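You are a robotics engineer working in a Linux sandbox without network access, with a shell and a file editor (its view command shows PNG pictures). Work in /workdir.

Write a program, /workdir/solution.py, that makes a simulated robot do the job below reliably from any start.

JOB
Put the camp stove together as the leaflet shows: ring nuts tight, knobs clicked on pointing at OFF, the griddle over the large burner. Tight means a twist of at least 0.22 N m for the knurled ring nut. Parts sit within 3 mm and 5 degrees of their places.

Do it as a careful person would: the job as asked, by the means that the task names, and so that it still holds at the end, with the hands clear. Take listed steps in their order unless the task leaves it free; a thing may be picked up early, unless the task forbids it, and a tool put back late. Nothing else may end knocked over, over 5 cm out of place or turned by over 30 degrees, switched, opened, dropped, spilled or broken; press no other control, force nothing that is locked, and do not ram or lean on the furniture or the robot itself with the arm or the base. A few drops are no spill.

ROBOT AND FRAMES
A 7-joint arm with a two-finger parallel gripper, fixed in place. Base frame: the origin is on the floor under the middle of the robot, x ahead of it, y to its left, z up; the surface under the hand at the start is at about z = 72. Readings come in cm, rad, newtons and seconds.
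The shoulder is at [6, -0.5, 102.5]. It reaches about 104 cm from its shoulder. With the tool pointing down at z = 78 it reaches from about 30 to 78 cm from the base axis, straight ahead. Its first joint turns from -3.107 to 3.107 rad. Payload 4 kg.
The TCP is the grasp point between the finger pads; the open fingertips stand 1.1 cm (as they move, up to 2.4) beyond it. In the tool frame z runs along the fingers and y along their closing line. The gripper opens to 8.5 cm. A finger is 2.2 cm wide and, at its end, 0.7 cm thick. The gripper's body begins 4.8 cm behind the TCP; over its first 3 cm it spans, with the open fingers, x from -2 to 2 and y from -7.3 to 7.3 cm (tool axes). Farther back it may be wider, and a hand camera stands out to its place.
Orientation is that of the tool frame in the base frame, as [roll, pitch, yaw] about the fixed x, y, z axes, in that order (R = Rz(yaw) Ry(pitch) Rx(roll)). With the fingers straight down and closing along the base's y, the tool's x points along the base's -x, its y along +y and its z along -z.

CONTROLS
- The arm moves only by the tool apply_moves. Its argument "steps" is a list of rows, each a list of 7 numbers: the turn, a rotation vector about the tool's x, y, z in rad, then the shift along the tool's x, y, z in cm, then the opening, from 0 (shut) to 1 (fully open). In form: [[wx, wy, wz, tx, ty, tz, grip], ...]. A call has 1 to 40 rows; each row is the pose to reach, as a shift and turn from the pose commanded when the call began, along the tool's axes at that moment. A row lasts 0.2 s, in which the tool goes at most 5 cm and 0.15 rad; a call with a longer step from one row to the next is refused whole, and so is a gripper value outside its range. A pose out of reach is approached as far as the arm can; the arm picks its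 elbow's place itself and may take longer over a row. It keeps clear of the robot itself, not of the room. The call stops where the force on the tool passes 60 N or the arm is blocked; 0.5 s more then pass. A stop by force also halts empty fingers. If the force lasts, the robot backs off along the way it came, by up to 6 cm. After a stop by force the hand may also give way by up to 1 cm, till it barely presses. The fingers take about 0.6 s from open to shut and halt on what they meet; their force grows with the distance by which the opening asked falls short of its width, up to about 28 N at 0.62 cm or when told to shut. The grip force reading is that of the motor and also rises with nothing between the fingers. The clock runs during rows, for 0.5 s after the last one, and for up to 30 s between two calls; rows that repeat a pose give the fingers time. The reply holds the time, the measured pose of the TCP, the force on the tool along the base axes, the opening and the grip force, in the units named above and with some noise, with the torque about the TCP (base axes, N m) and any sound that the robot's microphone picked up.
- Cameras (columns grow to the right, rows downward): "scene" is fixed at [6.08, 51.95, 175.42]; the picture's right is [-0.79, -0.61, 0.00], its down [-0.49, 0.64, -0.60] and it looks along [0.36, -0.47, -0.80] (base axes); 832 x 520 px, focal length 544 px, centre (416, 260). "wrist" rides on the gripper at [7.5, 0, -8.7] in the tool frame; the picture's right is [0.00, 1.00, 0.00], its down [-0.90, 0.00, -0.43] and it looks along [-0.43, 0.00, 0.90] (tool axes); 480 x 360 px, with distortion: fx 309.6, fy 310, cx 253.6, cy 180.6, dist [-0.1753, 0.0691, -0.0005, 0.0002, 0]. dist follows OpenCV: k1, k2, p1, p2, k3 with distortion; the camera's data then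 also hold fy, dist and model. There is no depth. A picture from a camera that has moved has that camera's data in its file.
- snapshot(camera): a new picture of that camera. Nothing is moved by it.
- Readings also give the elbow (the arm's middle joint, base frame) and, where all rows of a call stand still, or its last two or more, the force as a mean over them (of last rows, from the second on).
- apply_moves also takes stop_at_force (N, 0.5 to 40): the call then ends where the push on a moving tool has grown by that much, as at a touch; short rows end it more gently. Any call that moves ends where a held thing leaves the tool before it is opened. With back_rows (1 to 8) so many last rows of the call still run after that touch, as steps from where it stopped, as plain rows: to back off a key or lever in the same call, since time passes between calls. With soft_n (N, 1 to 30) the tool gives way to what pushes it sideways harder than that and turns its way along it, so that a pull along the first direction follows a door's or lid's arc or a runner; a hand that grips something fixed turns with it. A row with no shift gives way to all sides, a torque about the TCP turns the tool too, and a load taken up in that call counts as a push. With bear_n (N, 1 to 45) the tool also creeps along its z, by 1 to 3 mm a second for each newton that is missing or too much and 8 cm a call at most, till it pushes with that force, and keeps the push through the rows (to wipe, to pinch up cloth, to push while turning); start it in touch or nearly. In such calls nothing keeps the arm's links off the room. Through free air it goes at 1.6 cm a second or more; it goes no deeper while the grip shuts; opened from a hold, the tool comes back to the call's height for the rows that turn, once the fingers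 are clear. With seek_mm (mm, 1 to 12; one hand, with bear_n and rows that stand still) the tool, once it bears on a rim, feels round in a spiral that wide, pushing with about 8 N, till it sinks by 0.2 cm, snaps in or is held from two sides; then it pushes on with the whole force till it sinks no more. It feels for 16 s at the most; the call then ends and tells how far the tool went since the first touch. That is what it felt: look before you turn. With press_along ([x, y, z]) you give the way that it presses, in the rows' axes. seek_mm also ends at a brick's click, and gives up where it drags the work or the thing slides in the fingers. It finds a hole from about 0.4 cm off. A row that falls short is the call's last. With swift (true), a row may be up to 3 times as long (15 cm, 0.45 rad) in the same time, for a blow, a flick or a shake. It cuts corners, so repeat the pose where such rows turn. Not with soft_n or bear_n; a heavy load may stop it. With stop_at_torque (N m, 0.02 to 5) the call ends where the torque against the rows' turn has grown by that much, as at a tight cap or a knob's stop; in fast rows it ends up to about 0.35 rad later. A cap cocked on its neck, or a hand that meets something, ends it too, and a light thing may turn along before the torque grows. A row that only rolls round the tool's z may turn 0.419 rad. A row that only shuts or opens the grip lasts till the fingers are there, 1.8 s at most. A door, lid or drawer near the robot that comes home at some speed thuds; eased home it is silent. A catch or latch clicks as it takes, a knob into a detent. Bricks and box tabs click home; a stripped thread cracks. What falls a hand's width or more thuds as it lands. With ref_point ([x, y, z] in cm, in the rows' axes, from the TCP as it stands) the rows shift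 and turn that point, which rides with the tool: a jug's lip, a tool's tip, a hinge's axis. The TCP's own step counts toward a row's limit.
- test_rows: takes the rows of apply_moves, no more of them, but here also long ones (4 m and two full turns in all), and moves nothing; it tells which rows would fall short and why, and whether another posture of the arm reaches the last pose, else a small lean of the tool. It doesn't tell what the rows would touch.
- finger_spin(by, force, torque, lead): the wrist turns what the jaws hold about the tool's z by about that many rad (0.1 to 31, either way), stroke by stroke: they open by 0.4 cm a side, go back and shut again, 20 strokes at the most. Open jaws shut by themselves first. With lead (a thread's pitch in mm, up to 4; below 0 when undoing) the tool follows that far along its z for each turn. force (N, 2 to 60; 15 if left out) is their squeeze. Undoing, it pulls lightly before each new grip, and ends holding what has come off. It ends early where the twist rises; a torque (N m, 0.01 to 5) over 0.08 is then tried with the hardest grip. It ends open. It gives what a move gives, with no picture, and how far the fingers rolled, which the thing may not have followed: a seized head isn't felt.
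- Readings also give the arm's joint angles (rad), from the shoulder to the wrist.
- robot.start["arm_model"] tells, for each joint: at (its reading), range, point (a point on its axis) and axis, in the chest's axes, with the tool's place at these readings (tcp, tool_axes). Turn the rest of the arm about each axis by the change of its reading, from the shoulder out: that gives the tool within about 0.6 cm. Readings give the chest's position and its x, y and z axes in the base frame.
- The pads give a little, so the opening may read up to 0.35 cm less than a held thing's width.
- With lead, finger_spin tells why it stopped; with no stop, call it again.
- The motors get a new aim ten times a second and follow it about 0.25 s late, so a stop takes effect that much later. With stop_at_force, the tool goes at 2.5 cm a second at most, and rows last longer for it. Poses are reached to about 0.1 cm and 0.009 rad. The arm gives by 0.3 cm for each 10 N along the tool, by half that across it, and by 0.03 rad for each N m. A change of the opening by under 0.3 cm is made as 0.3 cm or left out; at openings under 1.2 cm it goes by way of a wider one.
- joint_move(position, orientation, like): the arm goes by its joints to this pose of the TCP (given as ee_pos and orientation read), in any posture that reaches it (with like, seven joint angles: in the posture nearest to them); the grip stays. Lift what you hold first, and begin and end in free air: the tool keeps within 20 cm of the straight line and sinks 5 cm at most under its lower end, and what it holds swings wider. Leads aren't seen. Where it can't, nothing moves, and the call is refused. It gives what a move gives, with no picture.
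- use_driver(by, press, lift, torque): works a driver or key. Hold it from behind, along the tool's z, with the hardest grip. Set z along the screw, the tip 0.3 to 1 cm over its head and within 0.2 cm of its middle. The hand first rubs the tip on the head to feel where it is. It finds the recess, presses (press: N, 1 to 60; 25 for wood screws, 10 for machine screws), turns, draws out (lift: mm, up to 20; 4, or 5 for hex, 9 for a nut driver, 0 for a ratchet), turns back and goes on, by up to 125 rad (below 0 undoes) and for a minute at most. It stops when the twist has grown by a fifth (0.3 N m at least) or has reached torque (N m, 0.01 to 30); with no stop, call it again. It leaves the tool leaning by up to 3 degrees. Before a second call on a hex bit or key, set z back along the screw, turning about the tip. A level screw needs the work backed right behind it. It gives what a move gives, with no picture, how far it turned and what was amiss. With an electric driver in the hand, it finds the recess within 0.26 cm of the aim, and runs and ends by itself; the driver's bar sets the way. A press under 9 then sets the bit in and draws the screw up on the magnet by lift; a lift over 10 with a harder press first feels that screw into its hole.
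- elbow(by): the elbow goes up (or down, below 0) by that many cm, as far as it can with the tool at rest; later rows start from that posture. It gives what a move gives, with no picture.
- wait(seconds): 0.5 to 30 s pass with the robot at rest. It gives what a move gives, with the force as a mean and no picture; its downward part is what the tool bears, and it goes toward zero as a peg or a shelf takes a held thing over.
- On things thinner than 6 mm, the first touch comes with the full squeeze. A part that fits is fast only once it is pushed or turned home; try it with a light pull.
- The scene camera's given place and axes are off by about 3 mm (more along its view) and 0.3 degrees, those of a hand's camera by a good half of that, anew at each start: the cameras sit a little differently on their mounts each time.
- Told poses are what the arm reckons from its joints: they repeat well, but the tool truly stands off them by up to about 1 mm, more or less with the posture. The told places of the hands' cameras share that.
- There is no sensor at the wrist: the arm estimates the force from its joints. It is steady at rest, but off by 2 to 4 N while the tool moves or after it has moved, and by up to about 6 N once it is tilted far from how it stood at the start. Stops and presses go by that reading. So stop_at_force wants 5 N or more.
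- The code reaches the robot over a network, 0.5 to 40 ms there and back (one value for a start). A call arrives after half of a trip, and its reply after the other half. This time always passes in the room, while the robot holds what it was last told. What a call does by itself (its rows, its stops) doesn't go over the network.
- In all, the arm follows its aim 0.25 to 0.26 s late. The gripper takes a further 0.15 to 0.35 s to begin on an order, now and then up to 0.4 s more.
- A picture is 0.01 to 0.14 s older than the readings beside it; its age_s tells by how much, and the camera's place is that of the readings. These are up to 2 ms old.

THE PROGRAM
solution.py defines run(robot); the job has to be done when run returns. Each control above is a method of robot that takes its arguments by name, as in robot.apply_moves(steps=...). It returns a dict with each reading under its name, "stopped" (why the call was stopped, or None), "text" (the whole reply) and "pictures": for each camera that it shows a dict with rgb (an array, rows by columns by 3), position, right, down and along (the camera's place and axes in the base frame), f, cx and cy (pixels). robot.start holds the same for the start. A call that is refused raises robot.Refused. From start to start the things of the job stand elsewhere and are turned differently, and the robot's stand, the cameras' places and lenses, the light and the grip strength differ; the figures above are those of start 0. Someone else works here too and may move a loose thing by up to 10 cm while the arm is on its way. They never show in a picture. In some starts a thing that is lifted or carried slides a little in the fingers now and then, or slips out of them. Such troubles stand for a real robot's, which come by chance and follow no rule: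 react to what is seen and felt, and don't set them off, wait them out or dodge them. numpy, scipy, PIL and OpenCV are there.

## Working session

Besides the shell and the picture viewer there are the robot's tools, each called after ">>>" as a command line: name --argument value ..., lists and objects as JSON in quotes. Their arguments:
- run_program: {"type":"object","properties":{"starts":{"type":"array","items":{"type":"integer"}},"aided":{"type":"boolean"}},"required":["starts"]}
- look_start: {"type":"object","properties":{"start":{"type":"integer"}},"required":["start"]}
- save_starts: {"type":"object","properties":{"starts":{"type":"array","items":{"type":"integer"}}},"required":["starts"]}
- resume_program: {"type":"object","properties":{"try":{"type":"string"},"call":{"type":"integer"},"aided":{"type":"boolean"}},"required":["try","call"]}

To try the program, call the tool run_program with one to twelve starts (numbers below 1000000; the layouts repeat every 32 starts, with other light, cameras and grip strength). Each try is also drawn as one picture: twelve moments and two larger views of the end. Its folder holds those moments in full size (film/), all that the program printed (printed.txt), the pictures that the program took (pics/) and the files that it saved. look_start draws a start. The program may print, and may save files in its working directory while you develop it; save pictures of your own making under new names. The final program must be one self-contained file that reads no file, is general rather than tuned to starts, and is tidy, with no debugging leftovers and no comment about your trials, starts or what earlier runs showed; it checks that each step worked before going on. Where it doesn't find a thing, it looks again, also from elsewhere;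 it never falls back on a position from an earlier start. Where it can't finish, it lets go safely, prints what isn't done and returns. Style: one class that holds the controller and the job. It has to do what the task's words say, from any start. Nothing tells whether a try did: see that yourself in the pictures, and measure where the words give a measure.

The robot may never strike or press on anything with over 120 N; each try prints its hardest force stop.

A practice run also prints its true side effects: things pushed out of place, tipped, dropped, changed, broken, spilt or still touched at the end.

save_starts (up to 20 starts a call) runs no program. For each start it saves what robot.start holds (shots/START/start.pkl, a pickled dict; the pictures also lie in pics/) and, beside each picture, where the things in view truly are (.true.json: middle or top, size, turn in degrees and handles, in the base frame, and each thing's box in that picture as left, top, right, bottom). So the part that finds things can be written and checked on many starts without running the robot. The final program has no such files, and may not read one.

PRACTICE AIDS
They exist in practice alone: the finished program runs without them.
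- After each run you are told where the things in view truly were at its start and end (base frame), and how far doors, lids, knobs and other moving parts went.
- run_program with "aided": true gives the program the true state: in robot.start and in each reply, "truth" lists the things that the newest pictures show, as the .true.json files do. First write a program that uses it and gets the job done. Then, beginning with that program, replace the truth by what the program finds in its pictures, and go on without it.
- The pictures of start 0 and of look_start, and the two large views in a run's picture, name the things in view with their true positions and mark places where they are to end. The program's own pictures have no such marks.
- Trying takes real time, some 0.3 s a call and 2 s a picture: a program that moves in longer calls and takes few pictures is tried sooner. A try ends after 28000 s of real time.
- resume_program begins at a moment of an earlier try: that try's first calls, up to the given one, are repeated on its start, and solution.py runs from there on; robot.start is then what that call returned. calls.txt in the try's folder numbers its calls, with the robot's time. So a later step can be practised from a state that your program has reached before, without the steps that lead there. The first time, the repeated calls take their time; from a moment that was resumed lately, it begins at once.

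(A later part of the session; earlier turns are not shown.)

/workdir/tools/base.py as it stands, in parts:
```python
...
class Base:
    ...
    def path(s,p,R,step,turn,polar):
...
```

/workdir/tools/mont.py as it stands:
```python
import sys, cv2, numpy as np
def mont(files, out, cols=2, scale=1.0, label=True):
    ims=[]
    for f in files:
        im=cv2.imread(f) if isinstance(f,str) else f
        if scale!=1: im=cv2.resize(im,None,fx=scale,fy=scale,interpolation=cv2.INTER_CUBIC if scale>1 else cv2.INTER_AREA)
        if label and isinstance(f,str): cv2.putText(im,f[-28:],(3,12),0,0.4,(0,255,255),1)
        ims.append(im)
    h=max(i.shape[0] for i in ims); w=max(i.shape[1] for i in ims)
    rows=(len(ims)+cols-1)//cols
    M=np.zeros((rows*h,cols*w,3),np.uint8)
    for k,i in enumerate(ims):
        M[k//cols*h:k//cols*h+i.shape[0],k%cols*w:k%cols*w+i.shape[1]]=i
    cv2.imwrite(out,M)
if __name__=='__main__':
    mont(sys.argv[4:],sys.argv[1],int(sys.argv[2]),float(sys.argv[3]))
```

View /workdir/tmp/a.png

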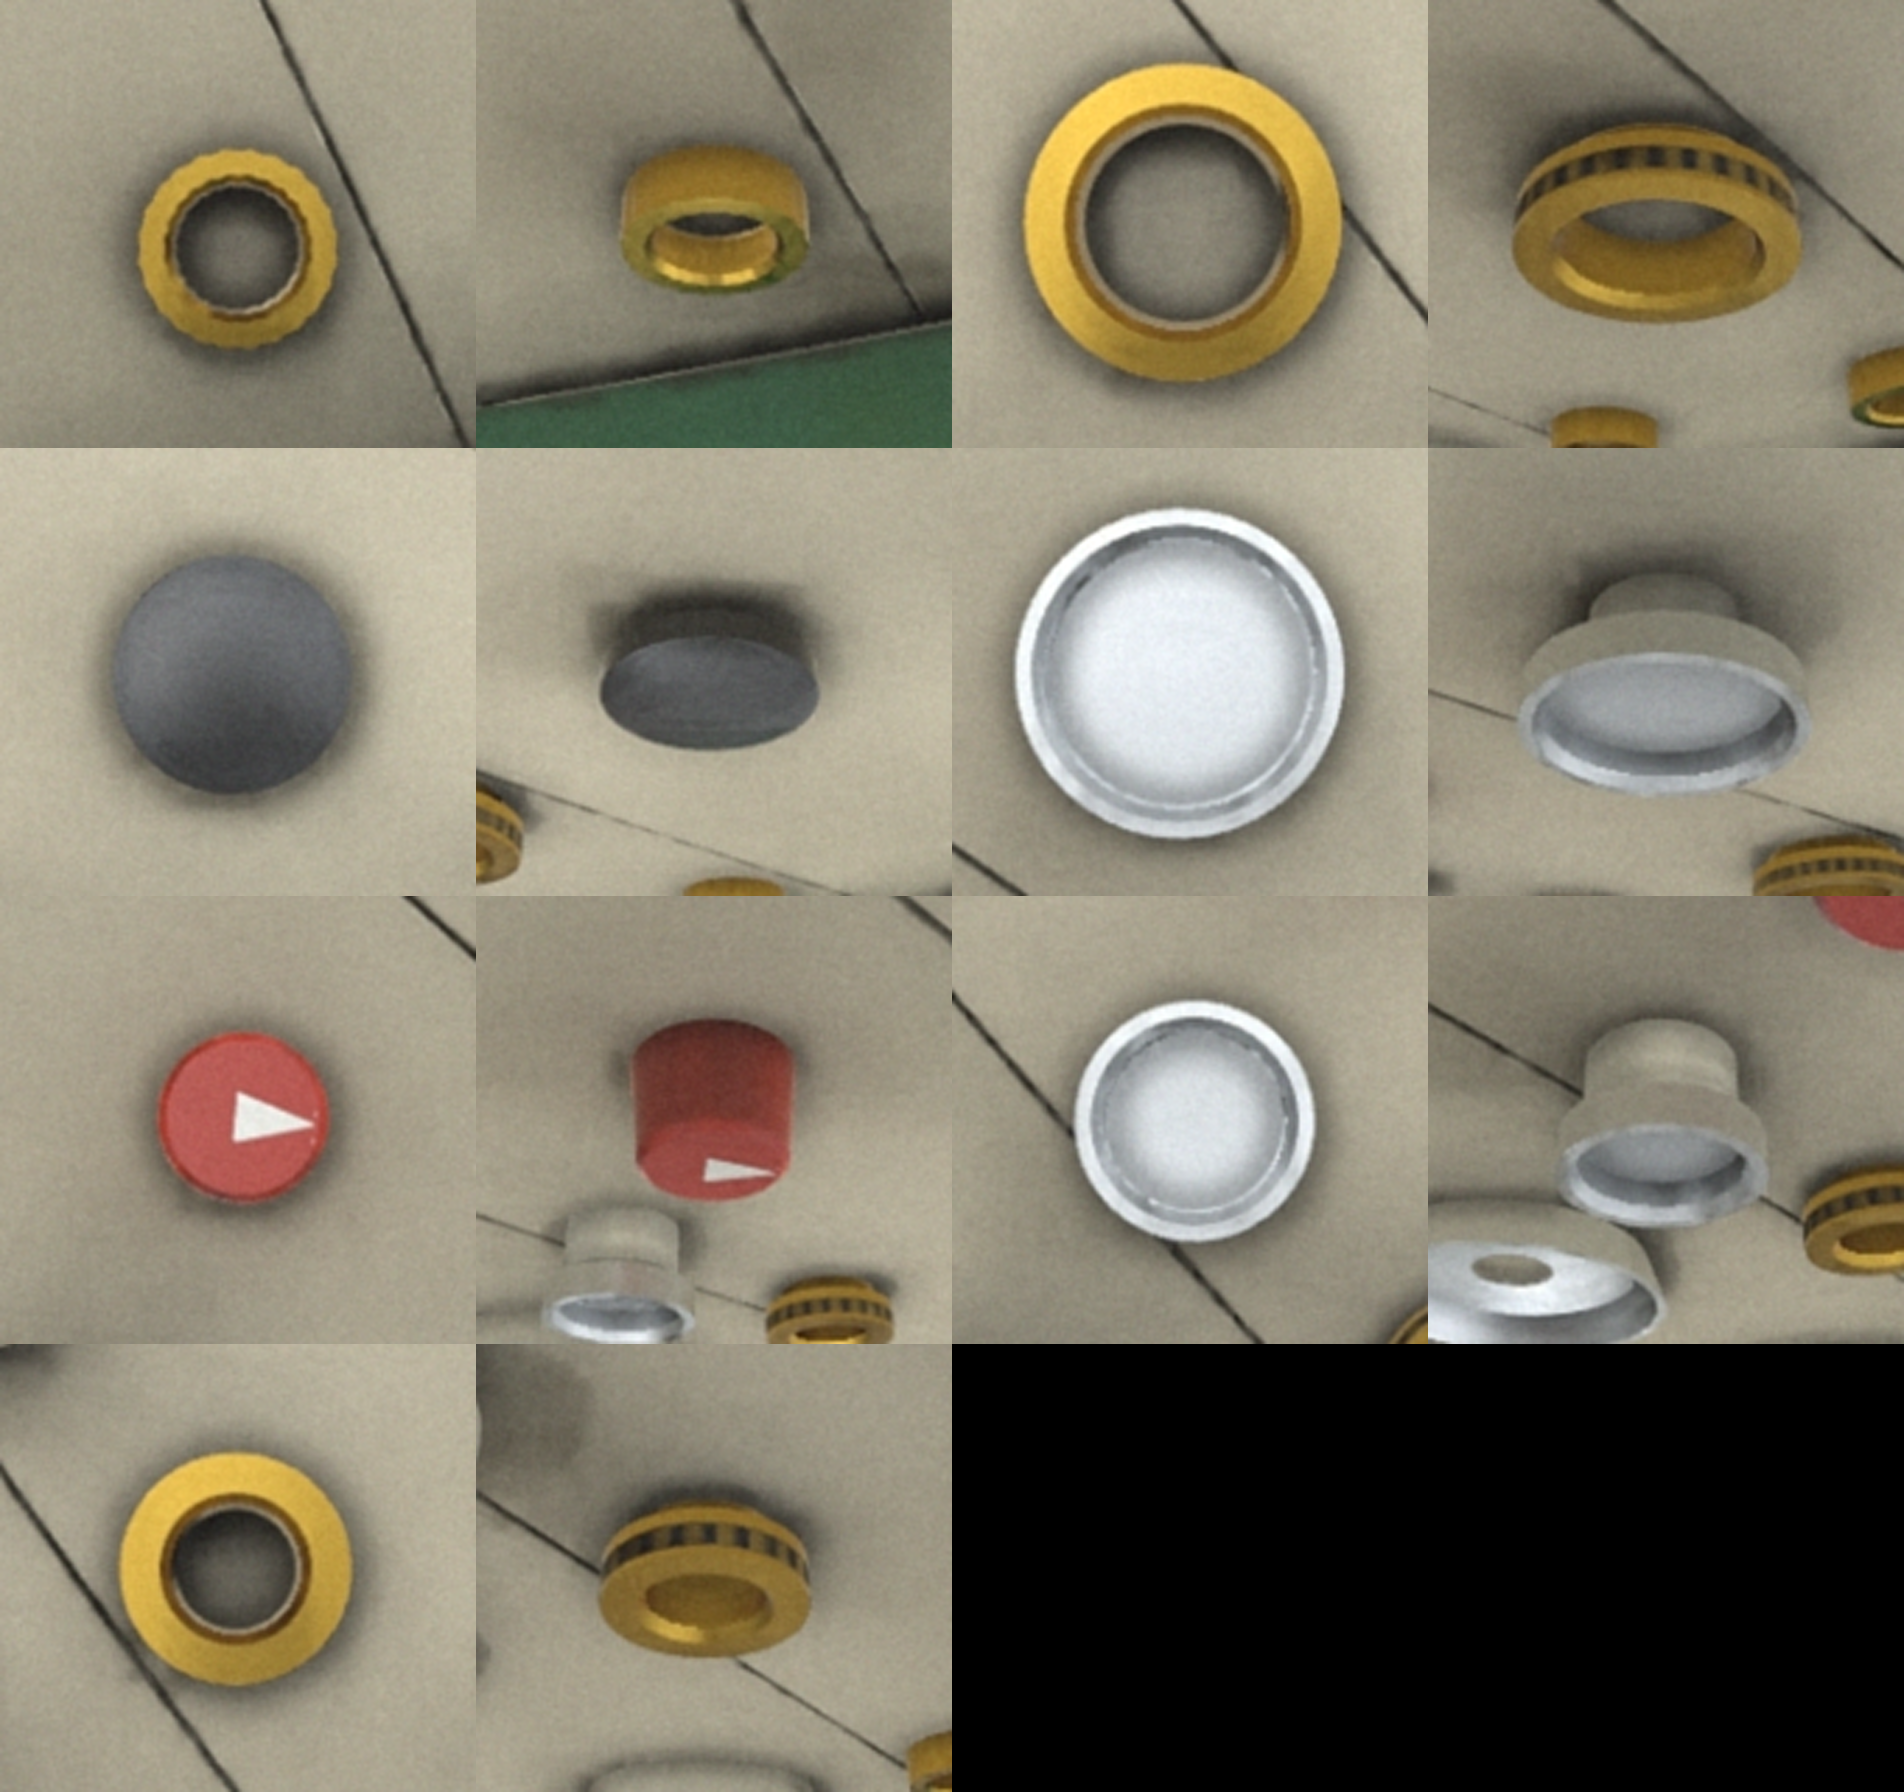

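View /workdir/tmp/b.png

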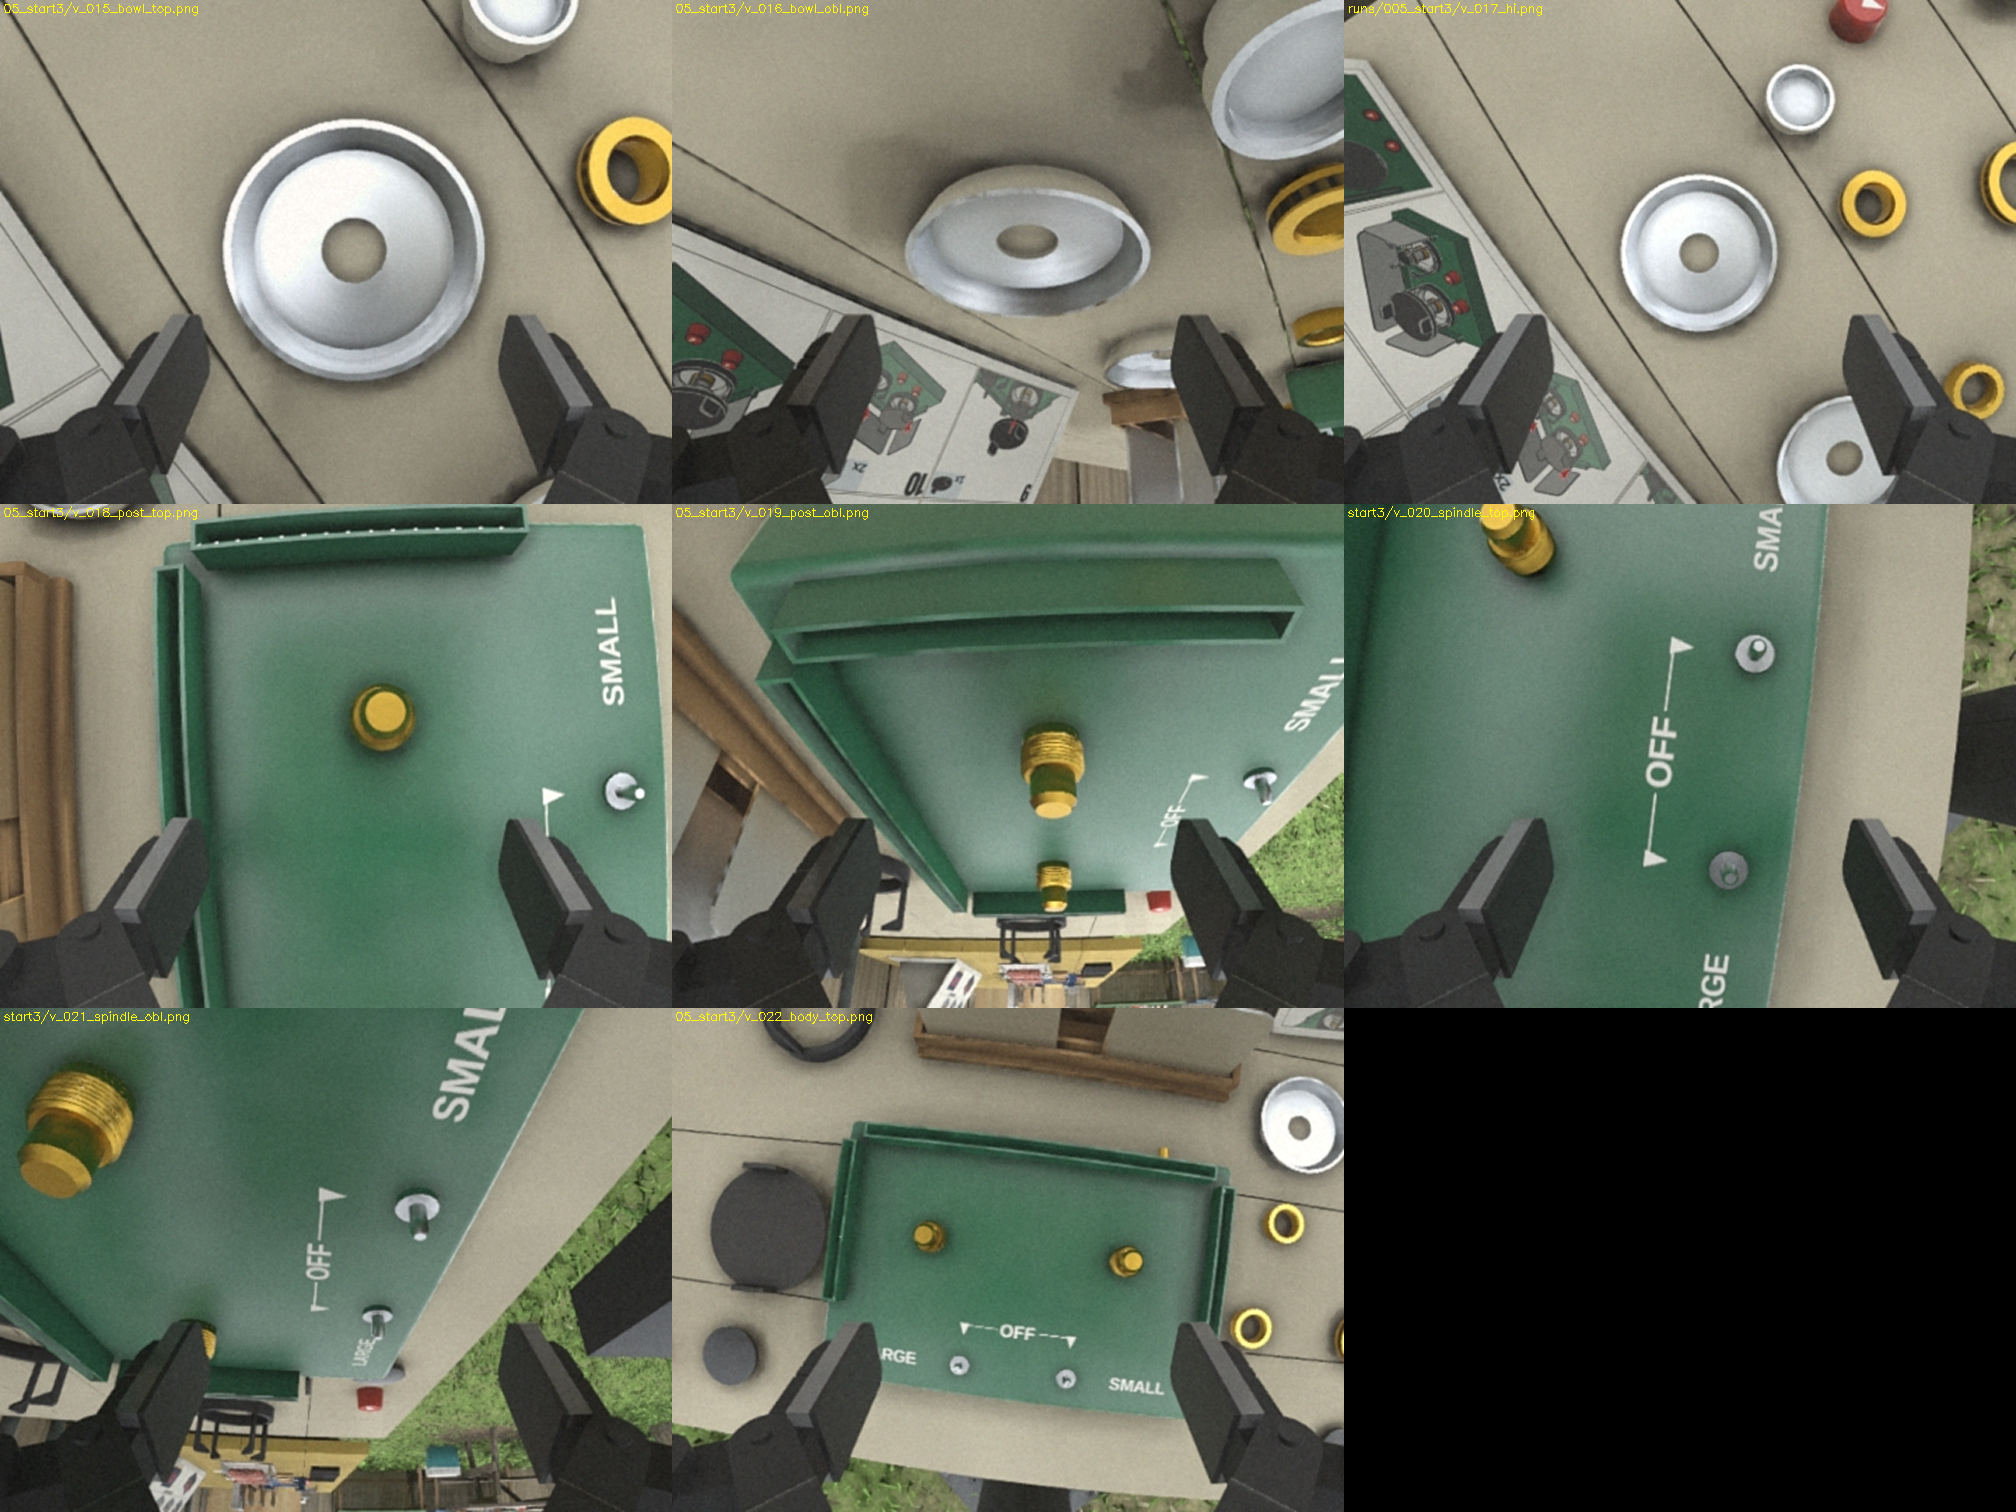

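View /workdir/tmp/c.png

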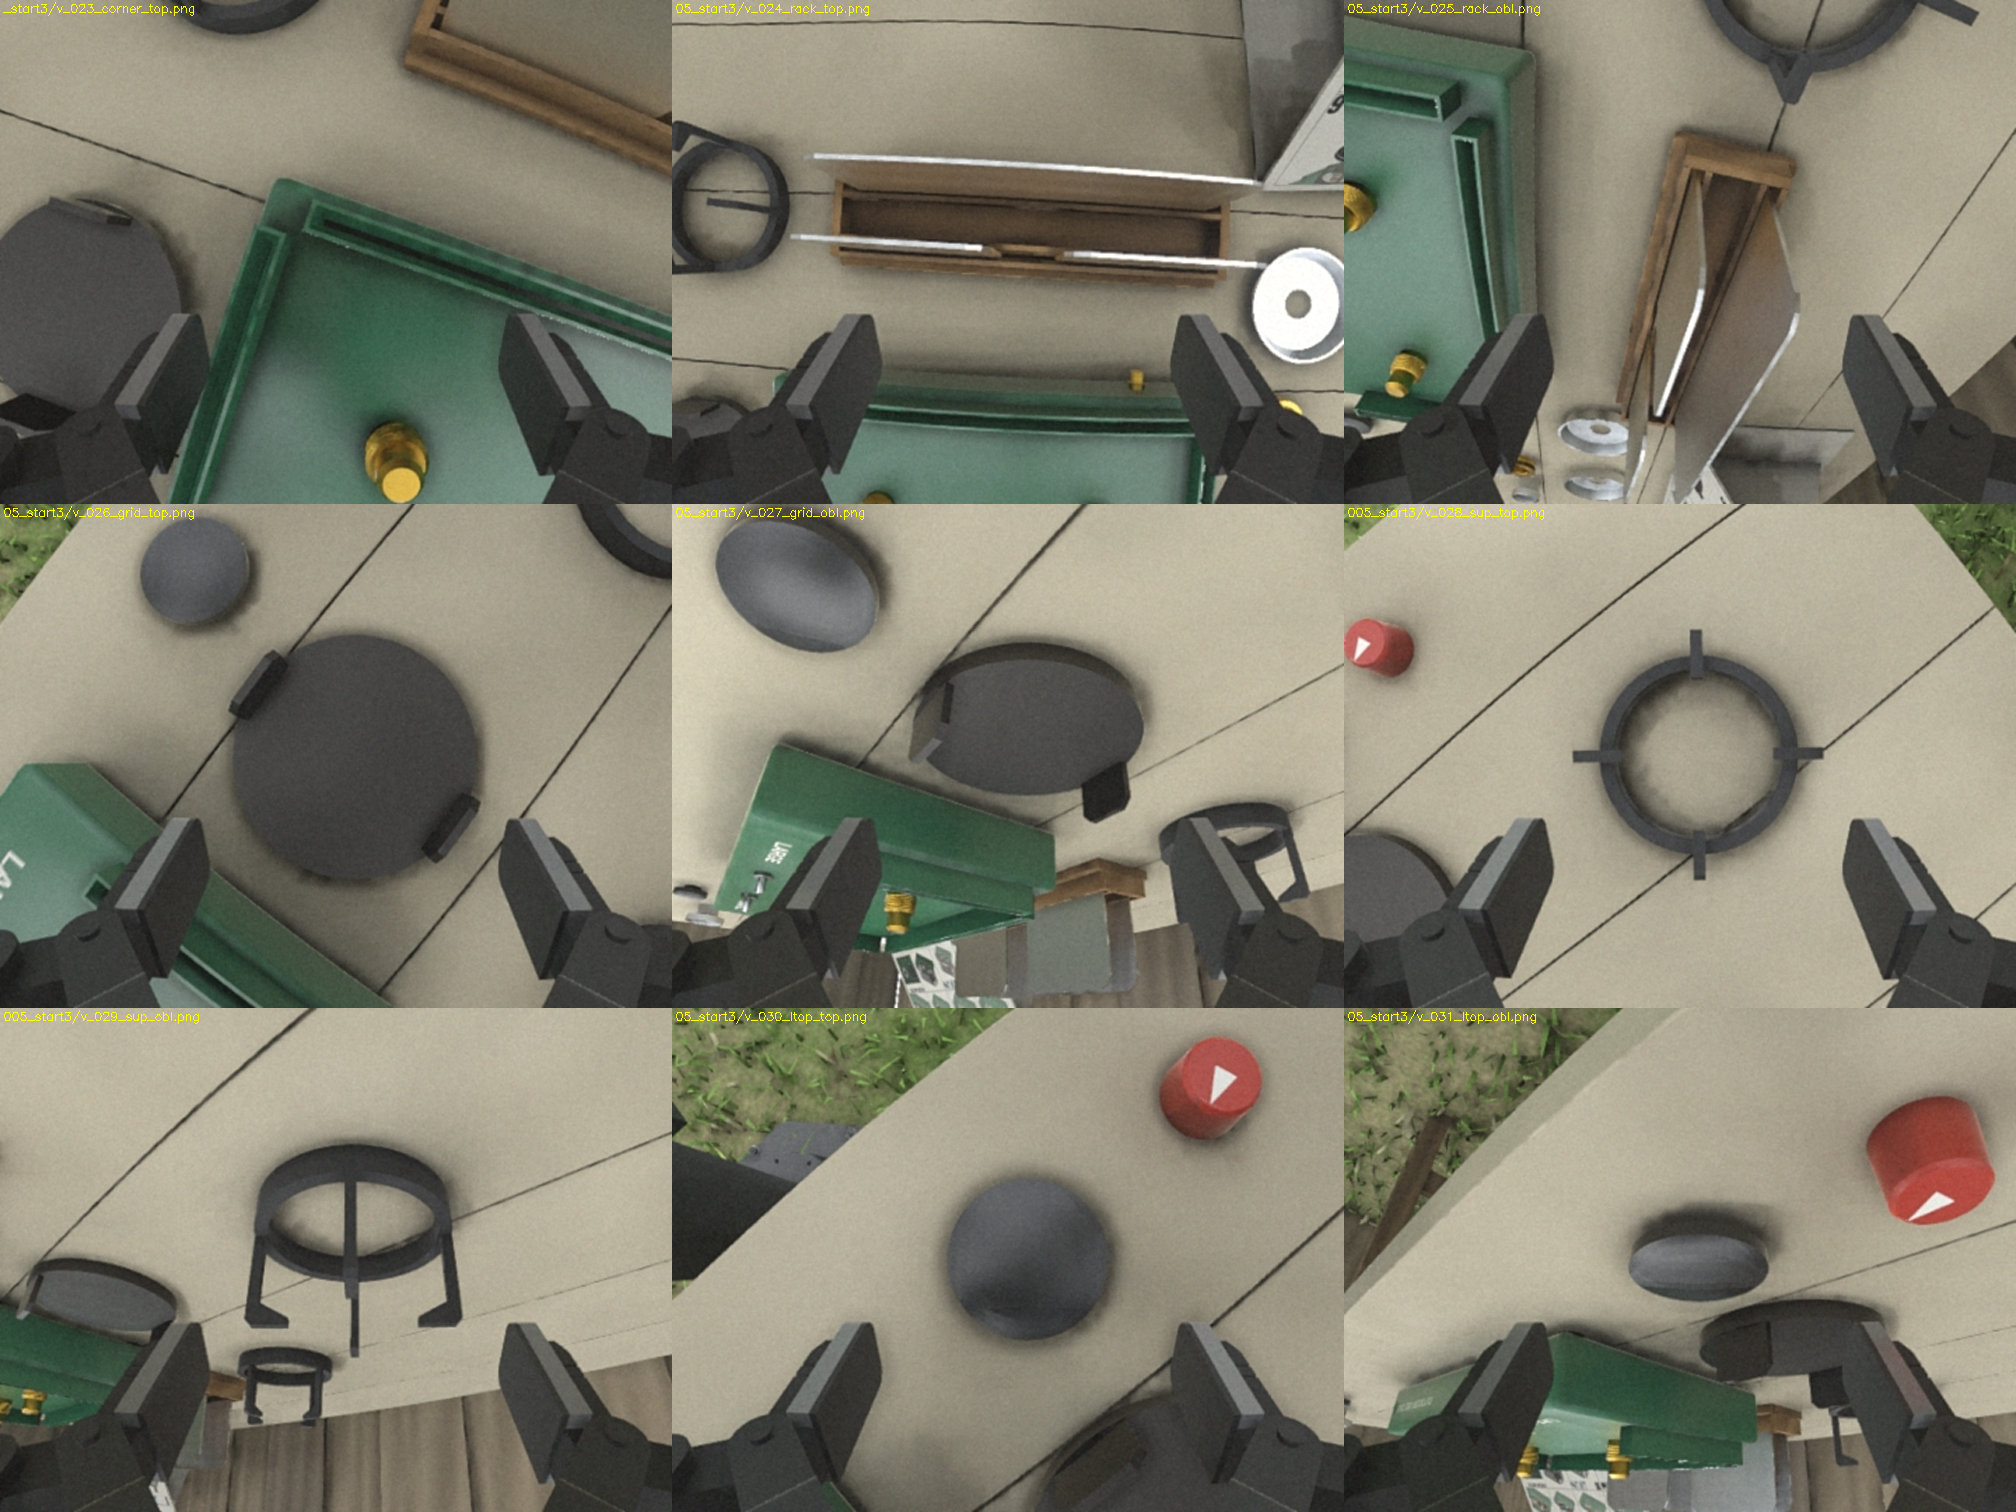

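```bash
cd /workdir && python3 - <<'EOF'
import cv2,sys,glob
sys.path.insert(0,'tools')
from mont import mont
fs=sorted(glob.glob('runs/005_start3/v_0*.png'))
ims=[cv2.imread(f)[::-1,::-1][60:300,80:400].copy() for f in fs[31:]]
mont(ims,'tmp/a.png',2,2.6)
EOF
```

```text
(no output)
```

View /workdir/tmp/a.png

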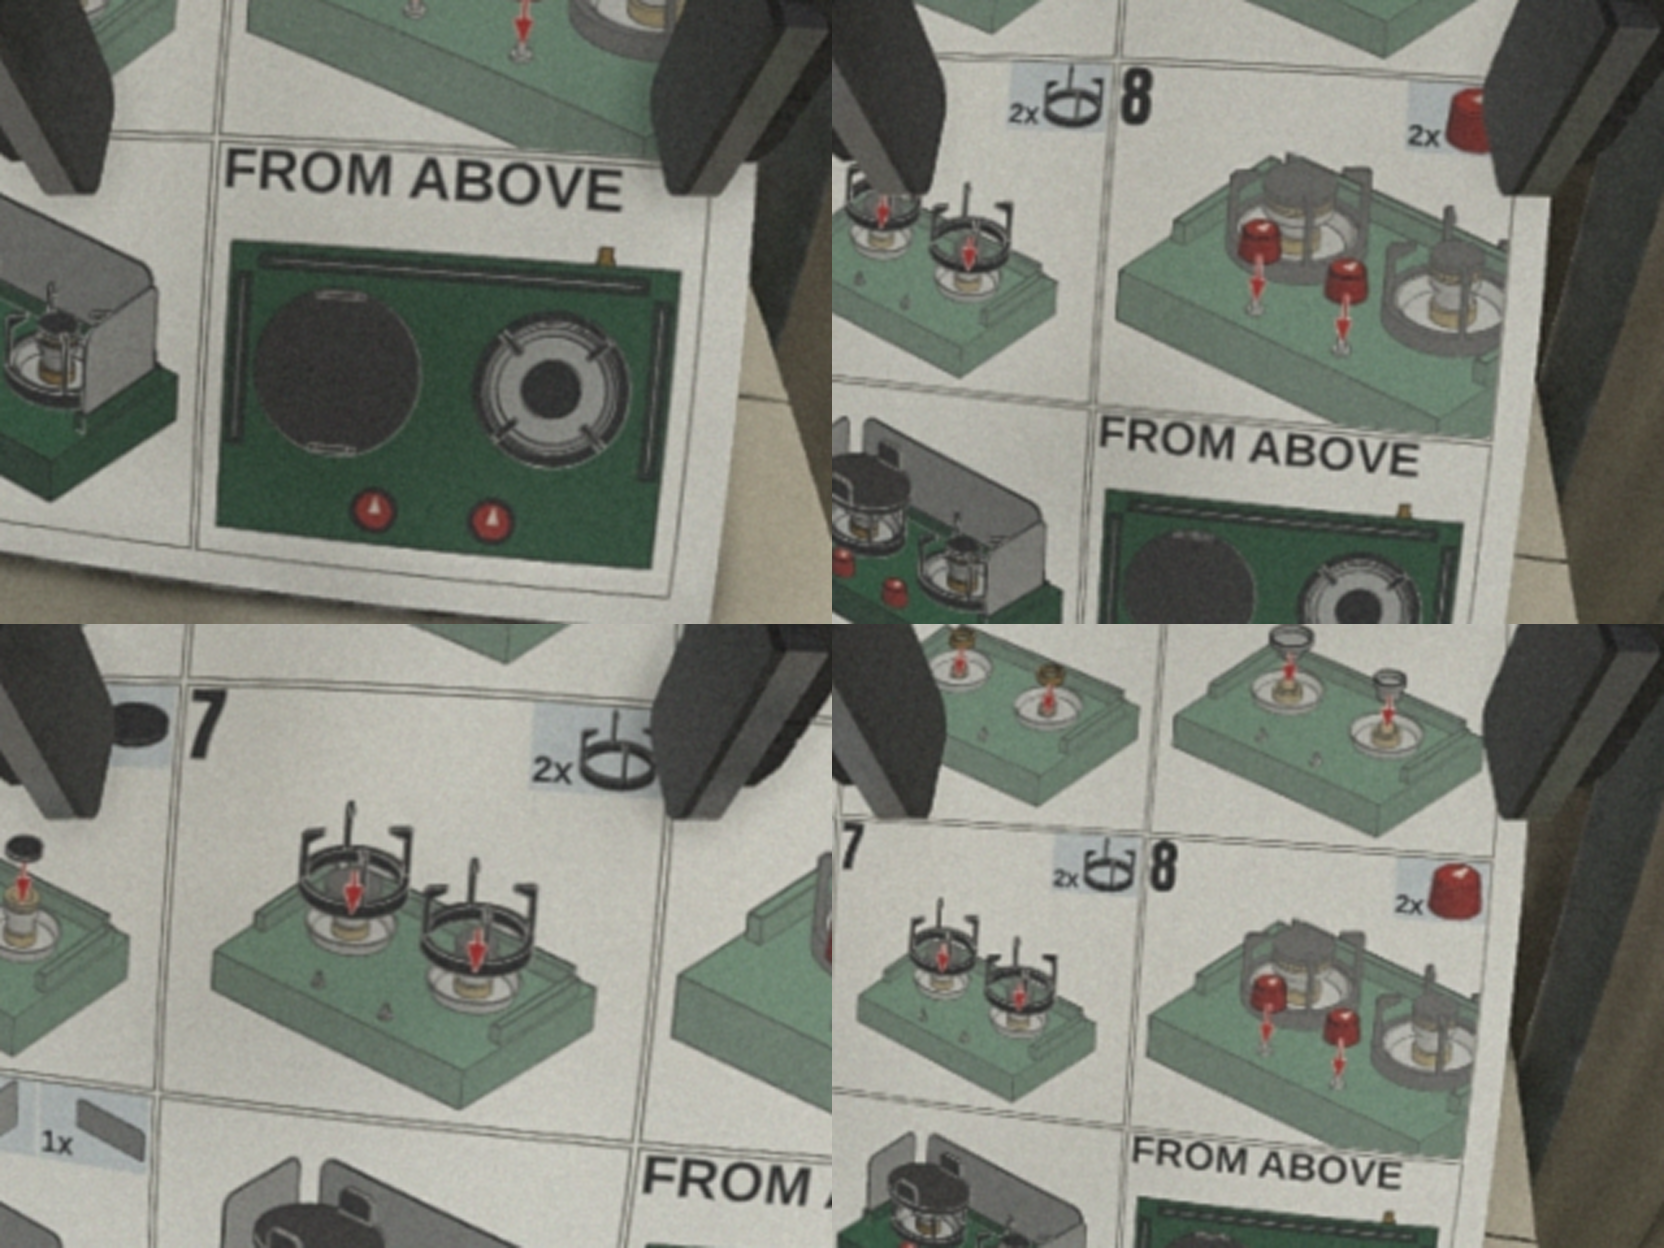

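```bash
cd /workdir && cat > tools/geo.py <<'EOF'
import numpy as np, cv2, pickle, glob, math
from scipy.spatial.transform import Rotation as Rot
from scipy.optimize import least_squares
from scipy.ndimage import map_coordinates
class V:
    def __init__(s,rec,cal=None):
        p=rec['pic']; s.rec=rec; s.rgb=p['rgb']; s.f=np.array([p['f'],p.get('fy',p['f'])]); s.c=np.array([p['cx'],p['cy']])-.5
        s.d=np.array(p.get('dist',[0]*5),float)
        s.pos0=np.array(p['position'],float); M=np.array([p['right'],p['down'],p['along']],float).T
        u,_,vt=np.linalg.svd(M); s.M0=u@vt; s.cal(np.zeros(6) if cal is None else cal)
    def cal(s,c):
        s.pos=s.pos0+s.M0@c[:3]; s.M=s.M0@Rot.from_rotvec(c[3:6]).as_matrix()
    def proj(s,P):
        c=(np.asarray(P,float)-s.pos)@s.M; x=c[...,0]/c[...,2]; y=c[...,1]/c[...,2]; r=x*x+y*y
        k1,k2,p1,p2,k3=s.d; g=1+r*(k1+r*(k2+r*k3))
        return np.stack([x*g+2*p1*x*y+p2*(r+2*x*x),y*g+p1*(r+2*y*y)+2*p2*x*y],-1)*s.f+s.c
    def ray(s,uv):
        K=np.array([[s.f[0],0,s.c[0]],[0,s.f[1],s.c[1]],[0,0,1]])
        x=cv2.undistortPointsIter(np.array(uv,float).reshape(-1,1,2),K,s.d,None,None,(3,30,1e-9)).reshape(-1,2)
        return np.c_[x,np.ones(len(x))]@s.M.T
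    def hit(s,uv,z):
        r=s.ray(uv); return s.pos+r*((z-s.pos[2])/r[:,2])[:,None]
    def ortho(s,ctr,z,half,res=0.02,yaw=0):
        n=int(half/res); g=(np.arange(-n,n+1))*res
        X,Y=np.meshgrid(g,-g); c,sn=math.cos(yaw),math.sin(yaw)
        P=np.stack([ctr[0]+c*X-sn*Y,ctr[1]+sn*X+c*Y,np.full_like(X,z)],-1)
        uv=s.proj(P).astype(np.float32)
        return cv2.remap(s.rgb,uv[...,0],uv[...,1],cv2.INTER_CUBIC)
def load(run,n): return V(pickle.load(open(glob.glob(f'{run}/v_{n:03d}_*.pkl')[0],'rb')))
def tri(obs):
    A=np.zeros((3,3));b=np.zeros(3)
    for v,uv in obs:
        r=v.ray(uv)[0]; r/=np.linalg.norm(r); Q=np.eye(3)-np.outer(r,r); A+=Q; b+=Q@v.pos
    P=np.linalg.solve(A,b)
    return P,[np.round(v.proj(P)-uv,1) for v,uv in obs]
def circle(c,r,n=60):
    a=np.arange(n)*2*np.pi/n
    return np.array(c)+r*np.c_[np.cos(a),np.sin(a),0*a]
def draw(v,curves,scale=3,box=None,col=(255,0,255)):
    im=cv2.resize(v.rgb[...,::-1],None,fx=scale,fy=scale,interpolation=cv2.INTER_CUBIC)
    for P in curves:
        for u in (v.proj(P)+.5)*scale-.5:
            if np.all(np.abs(u)<1e4): cv2.circle(im,(int(u[0]*16),int(u[1]*16)),10,col,-1,cv2.LINE_AA,4)
    if box: im=im[box[1]*scale:box[3]*scale,box[0]*scale:box[2]*scale]
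    return im
EOF
python3 - <<'EOF'
import sys; sys.path.insert(0,'tools')
from geo import *
np.set_printoptions(precision=2,suppress=True)
R='runs/005_start3'
v={n:load(R,n) for n in range(1,36)}
def m(n,x,y,base=15):
    k=n-base; return v[n],np.array([(x-k%3*672+.5)/1.4-.5,(y-k//3*504+.5)/1.4-.5])
print('post small top',tri([m(18,385,712),m(19,1053,803),m(21,55,1170),m(22,1133,1262)]))
print('post large top',tri([m(19,1053,903),m(22,923,1233),m(23,400,484,23)]))
print('washer small',tri([m(18,623,791),m(19,1260,778),m(20,1755,654),m(21,417,1209),m(22,1066,1379)]))
print('washer large',tri([m(20,1728,871),m(21,377,1316),m(22,959,1365)]))
print('spindle top',tri([m(18,639,793),m(19,1264,799),m(20,1758,646),m(21,420,1235)]))
print('tri tip S',tri([m(18,565,795),m(19,1208,776),m(20,1694,647),m(21,346,1196),m(22,1070,1347)]))
print('tri tip L',tri([m(20,1668,860),m(21,328,1308),m(22,963,1334)]))
print('chan side front outer',tri([m(18,527,507),m(19,1303,604)]))
print('chan side front inner',tri([m(18,528,530),m(19,1287,638)]))
print('chan side back inner',tri([m(18,192,549),m(19,792,662),m(22,1222,1186)]))
print('chan back end outer',tri([m(18,156,569),m(19,757,680),m(22,1218,1167)]))
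print('chan back end inner',tri([m(18,182,567),m(19,790,678),m(22,1217,1177)]))
EOF
```

```text
post small top (array([45.44, -2.31, 79.7 ]), [array([ 0.7, -0.8]), array([ 1. , -0.1]), array([-2.1, -0.5]), array([-0.7, -0.4])])
post large top (array([45.47, 12.16, 79.62]), [array([0.2, 0.8]), array([0. , 1.1]), array([ 0.8, -2.9])])
washer small (array([36.25,  0.92, 77.35]), [array([-1.3, -0.6]), array([0.4, 1.2]), array([ 0.1, -0.1]), array([ 0.8, -0.9]), array([-0.4, -0.1])])
washer large (array([36.28,  8.91, 77.34]), [array([ 0.1, -0.5]), array([-0.2,  0. ]), array([-0.2,  0.1])])
spindle top (array([36.29,  0.93, 78.37]), [array([-1.5, -0.3]), array([1.5, 1.2]), array([-0.1,  0.8]), array([-0.2, -0.9])])
tri tip S (array([38.57,  0.9 , 77.11]), [array([-1.2, -1.1]), array([0.8, 0.5]), array([-0.9,  0.3]), array([-0.2, -0.2]), array([-0.5,  0.6])])
tri tip L (array([38.56,  8.88, 77.06]), [array([-0.9,  0.2]), array([ 0.4, -0.1]), array([0.1, 0.2])])
chan side front outer (array([39.85, -9.52, 78.72]), [array([-0.9,  0.4]), array([1.7, 0.3])])
chan side front inner (array([39.91, -8.61, 78.8 ]), [array([-0.1,  0. ]), array([0.2, 0. ])])
chan side back inner (array([51.76, -8.53, 78.86]), [array([-0.3, -0.6]), array([ 0.7, -0.1]), array([-0.2, -0.1])])
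chan back end outer (array([53.09, -8.01, 78.85]), [array([-0.4, -2. ]), array([ 0. , -0.1]), array([-1. , -0.1])])
chan back end inner (array([52.21, -7.98, 78.84]), [array([-1.9, -1.7]), array([-1.8, -0.2]), array([-1.4,  1.2])])
```

```bash
cd /workdir && python3 tools/mont.py tmp/a.png 4 1 $(for s in 0 1 2 3 4 5 6 7 9 10 12 13 15 18 19 22 24 26 28 31; do echo shots/$s/pics/000_wrist.png; done)
```

```text
(no output)
```

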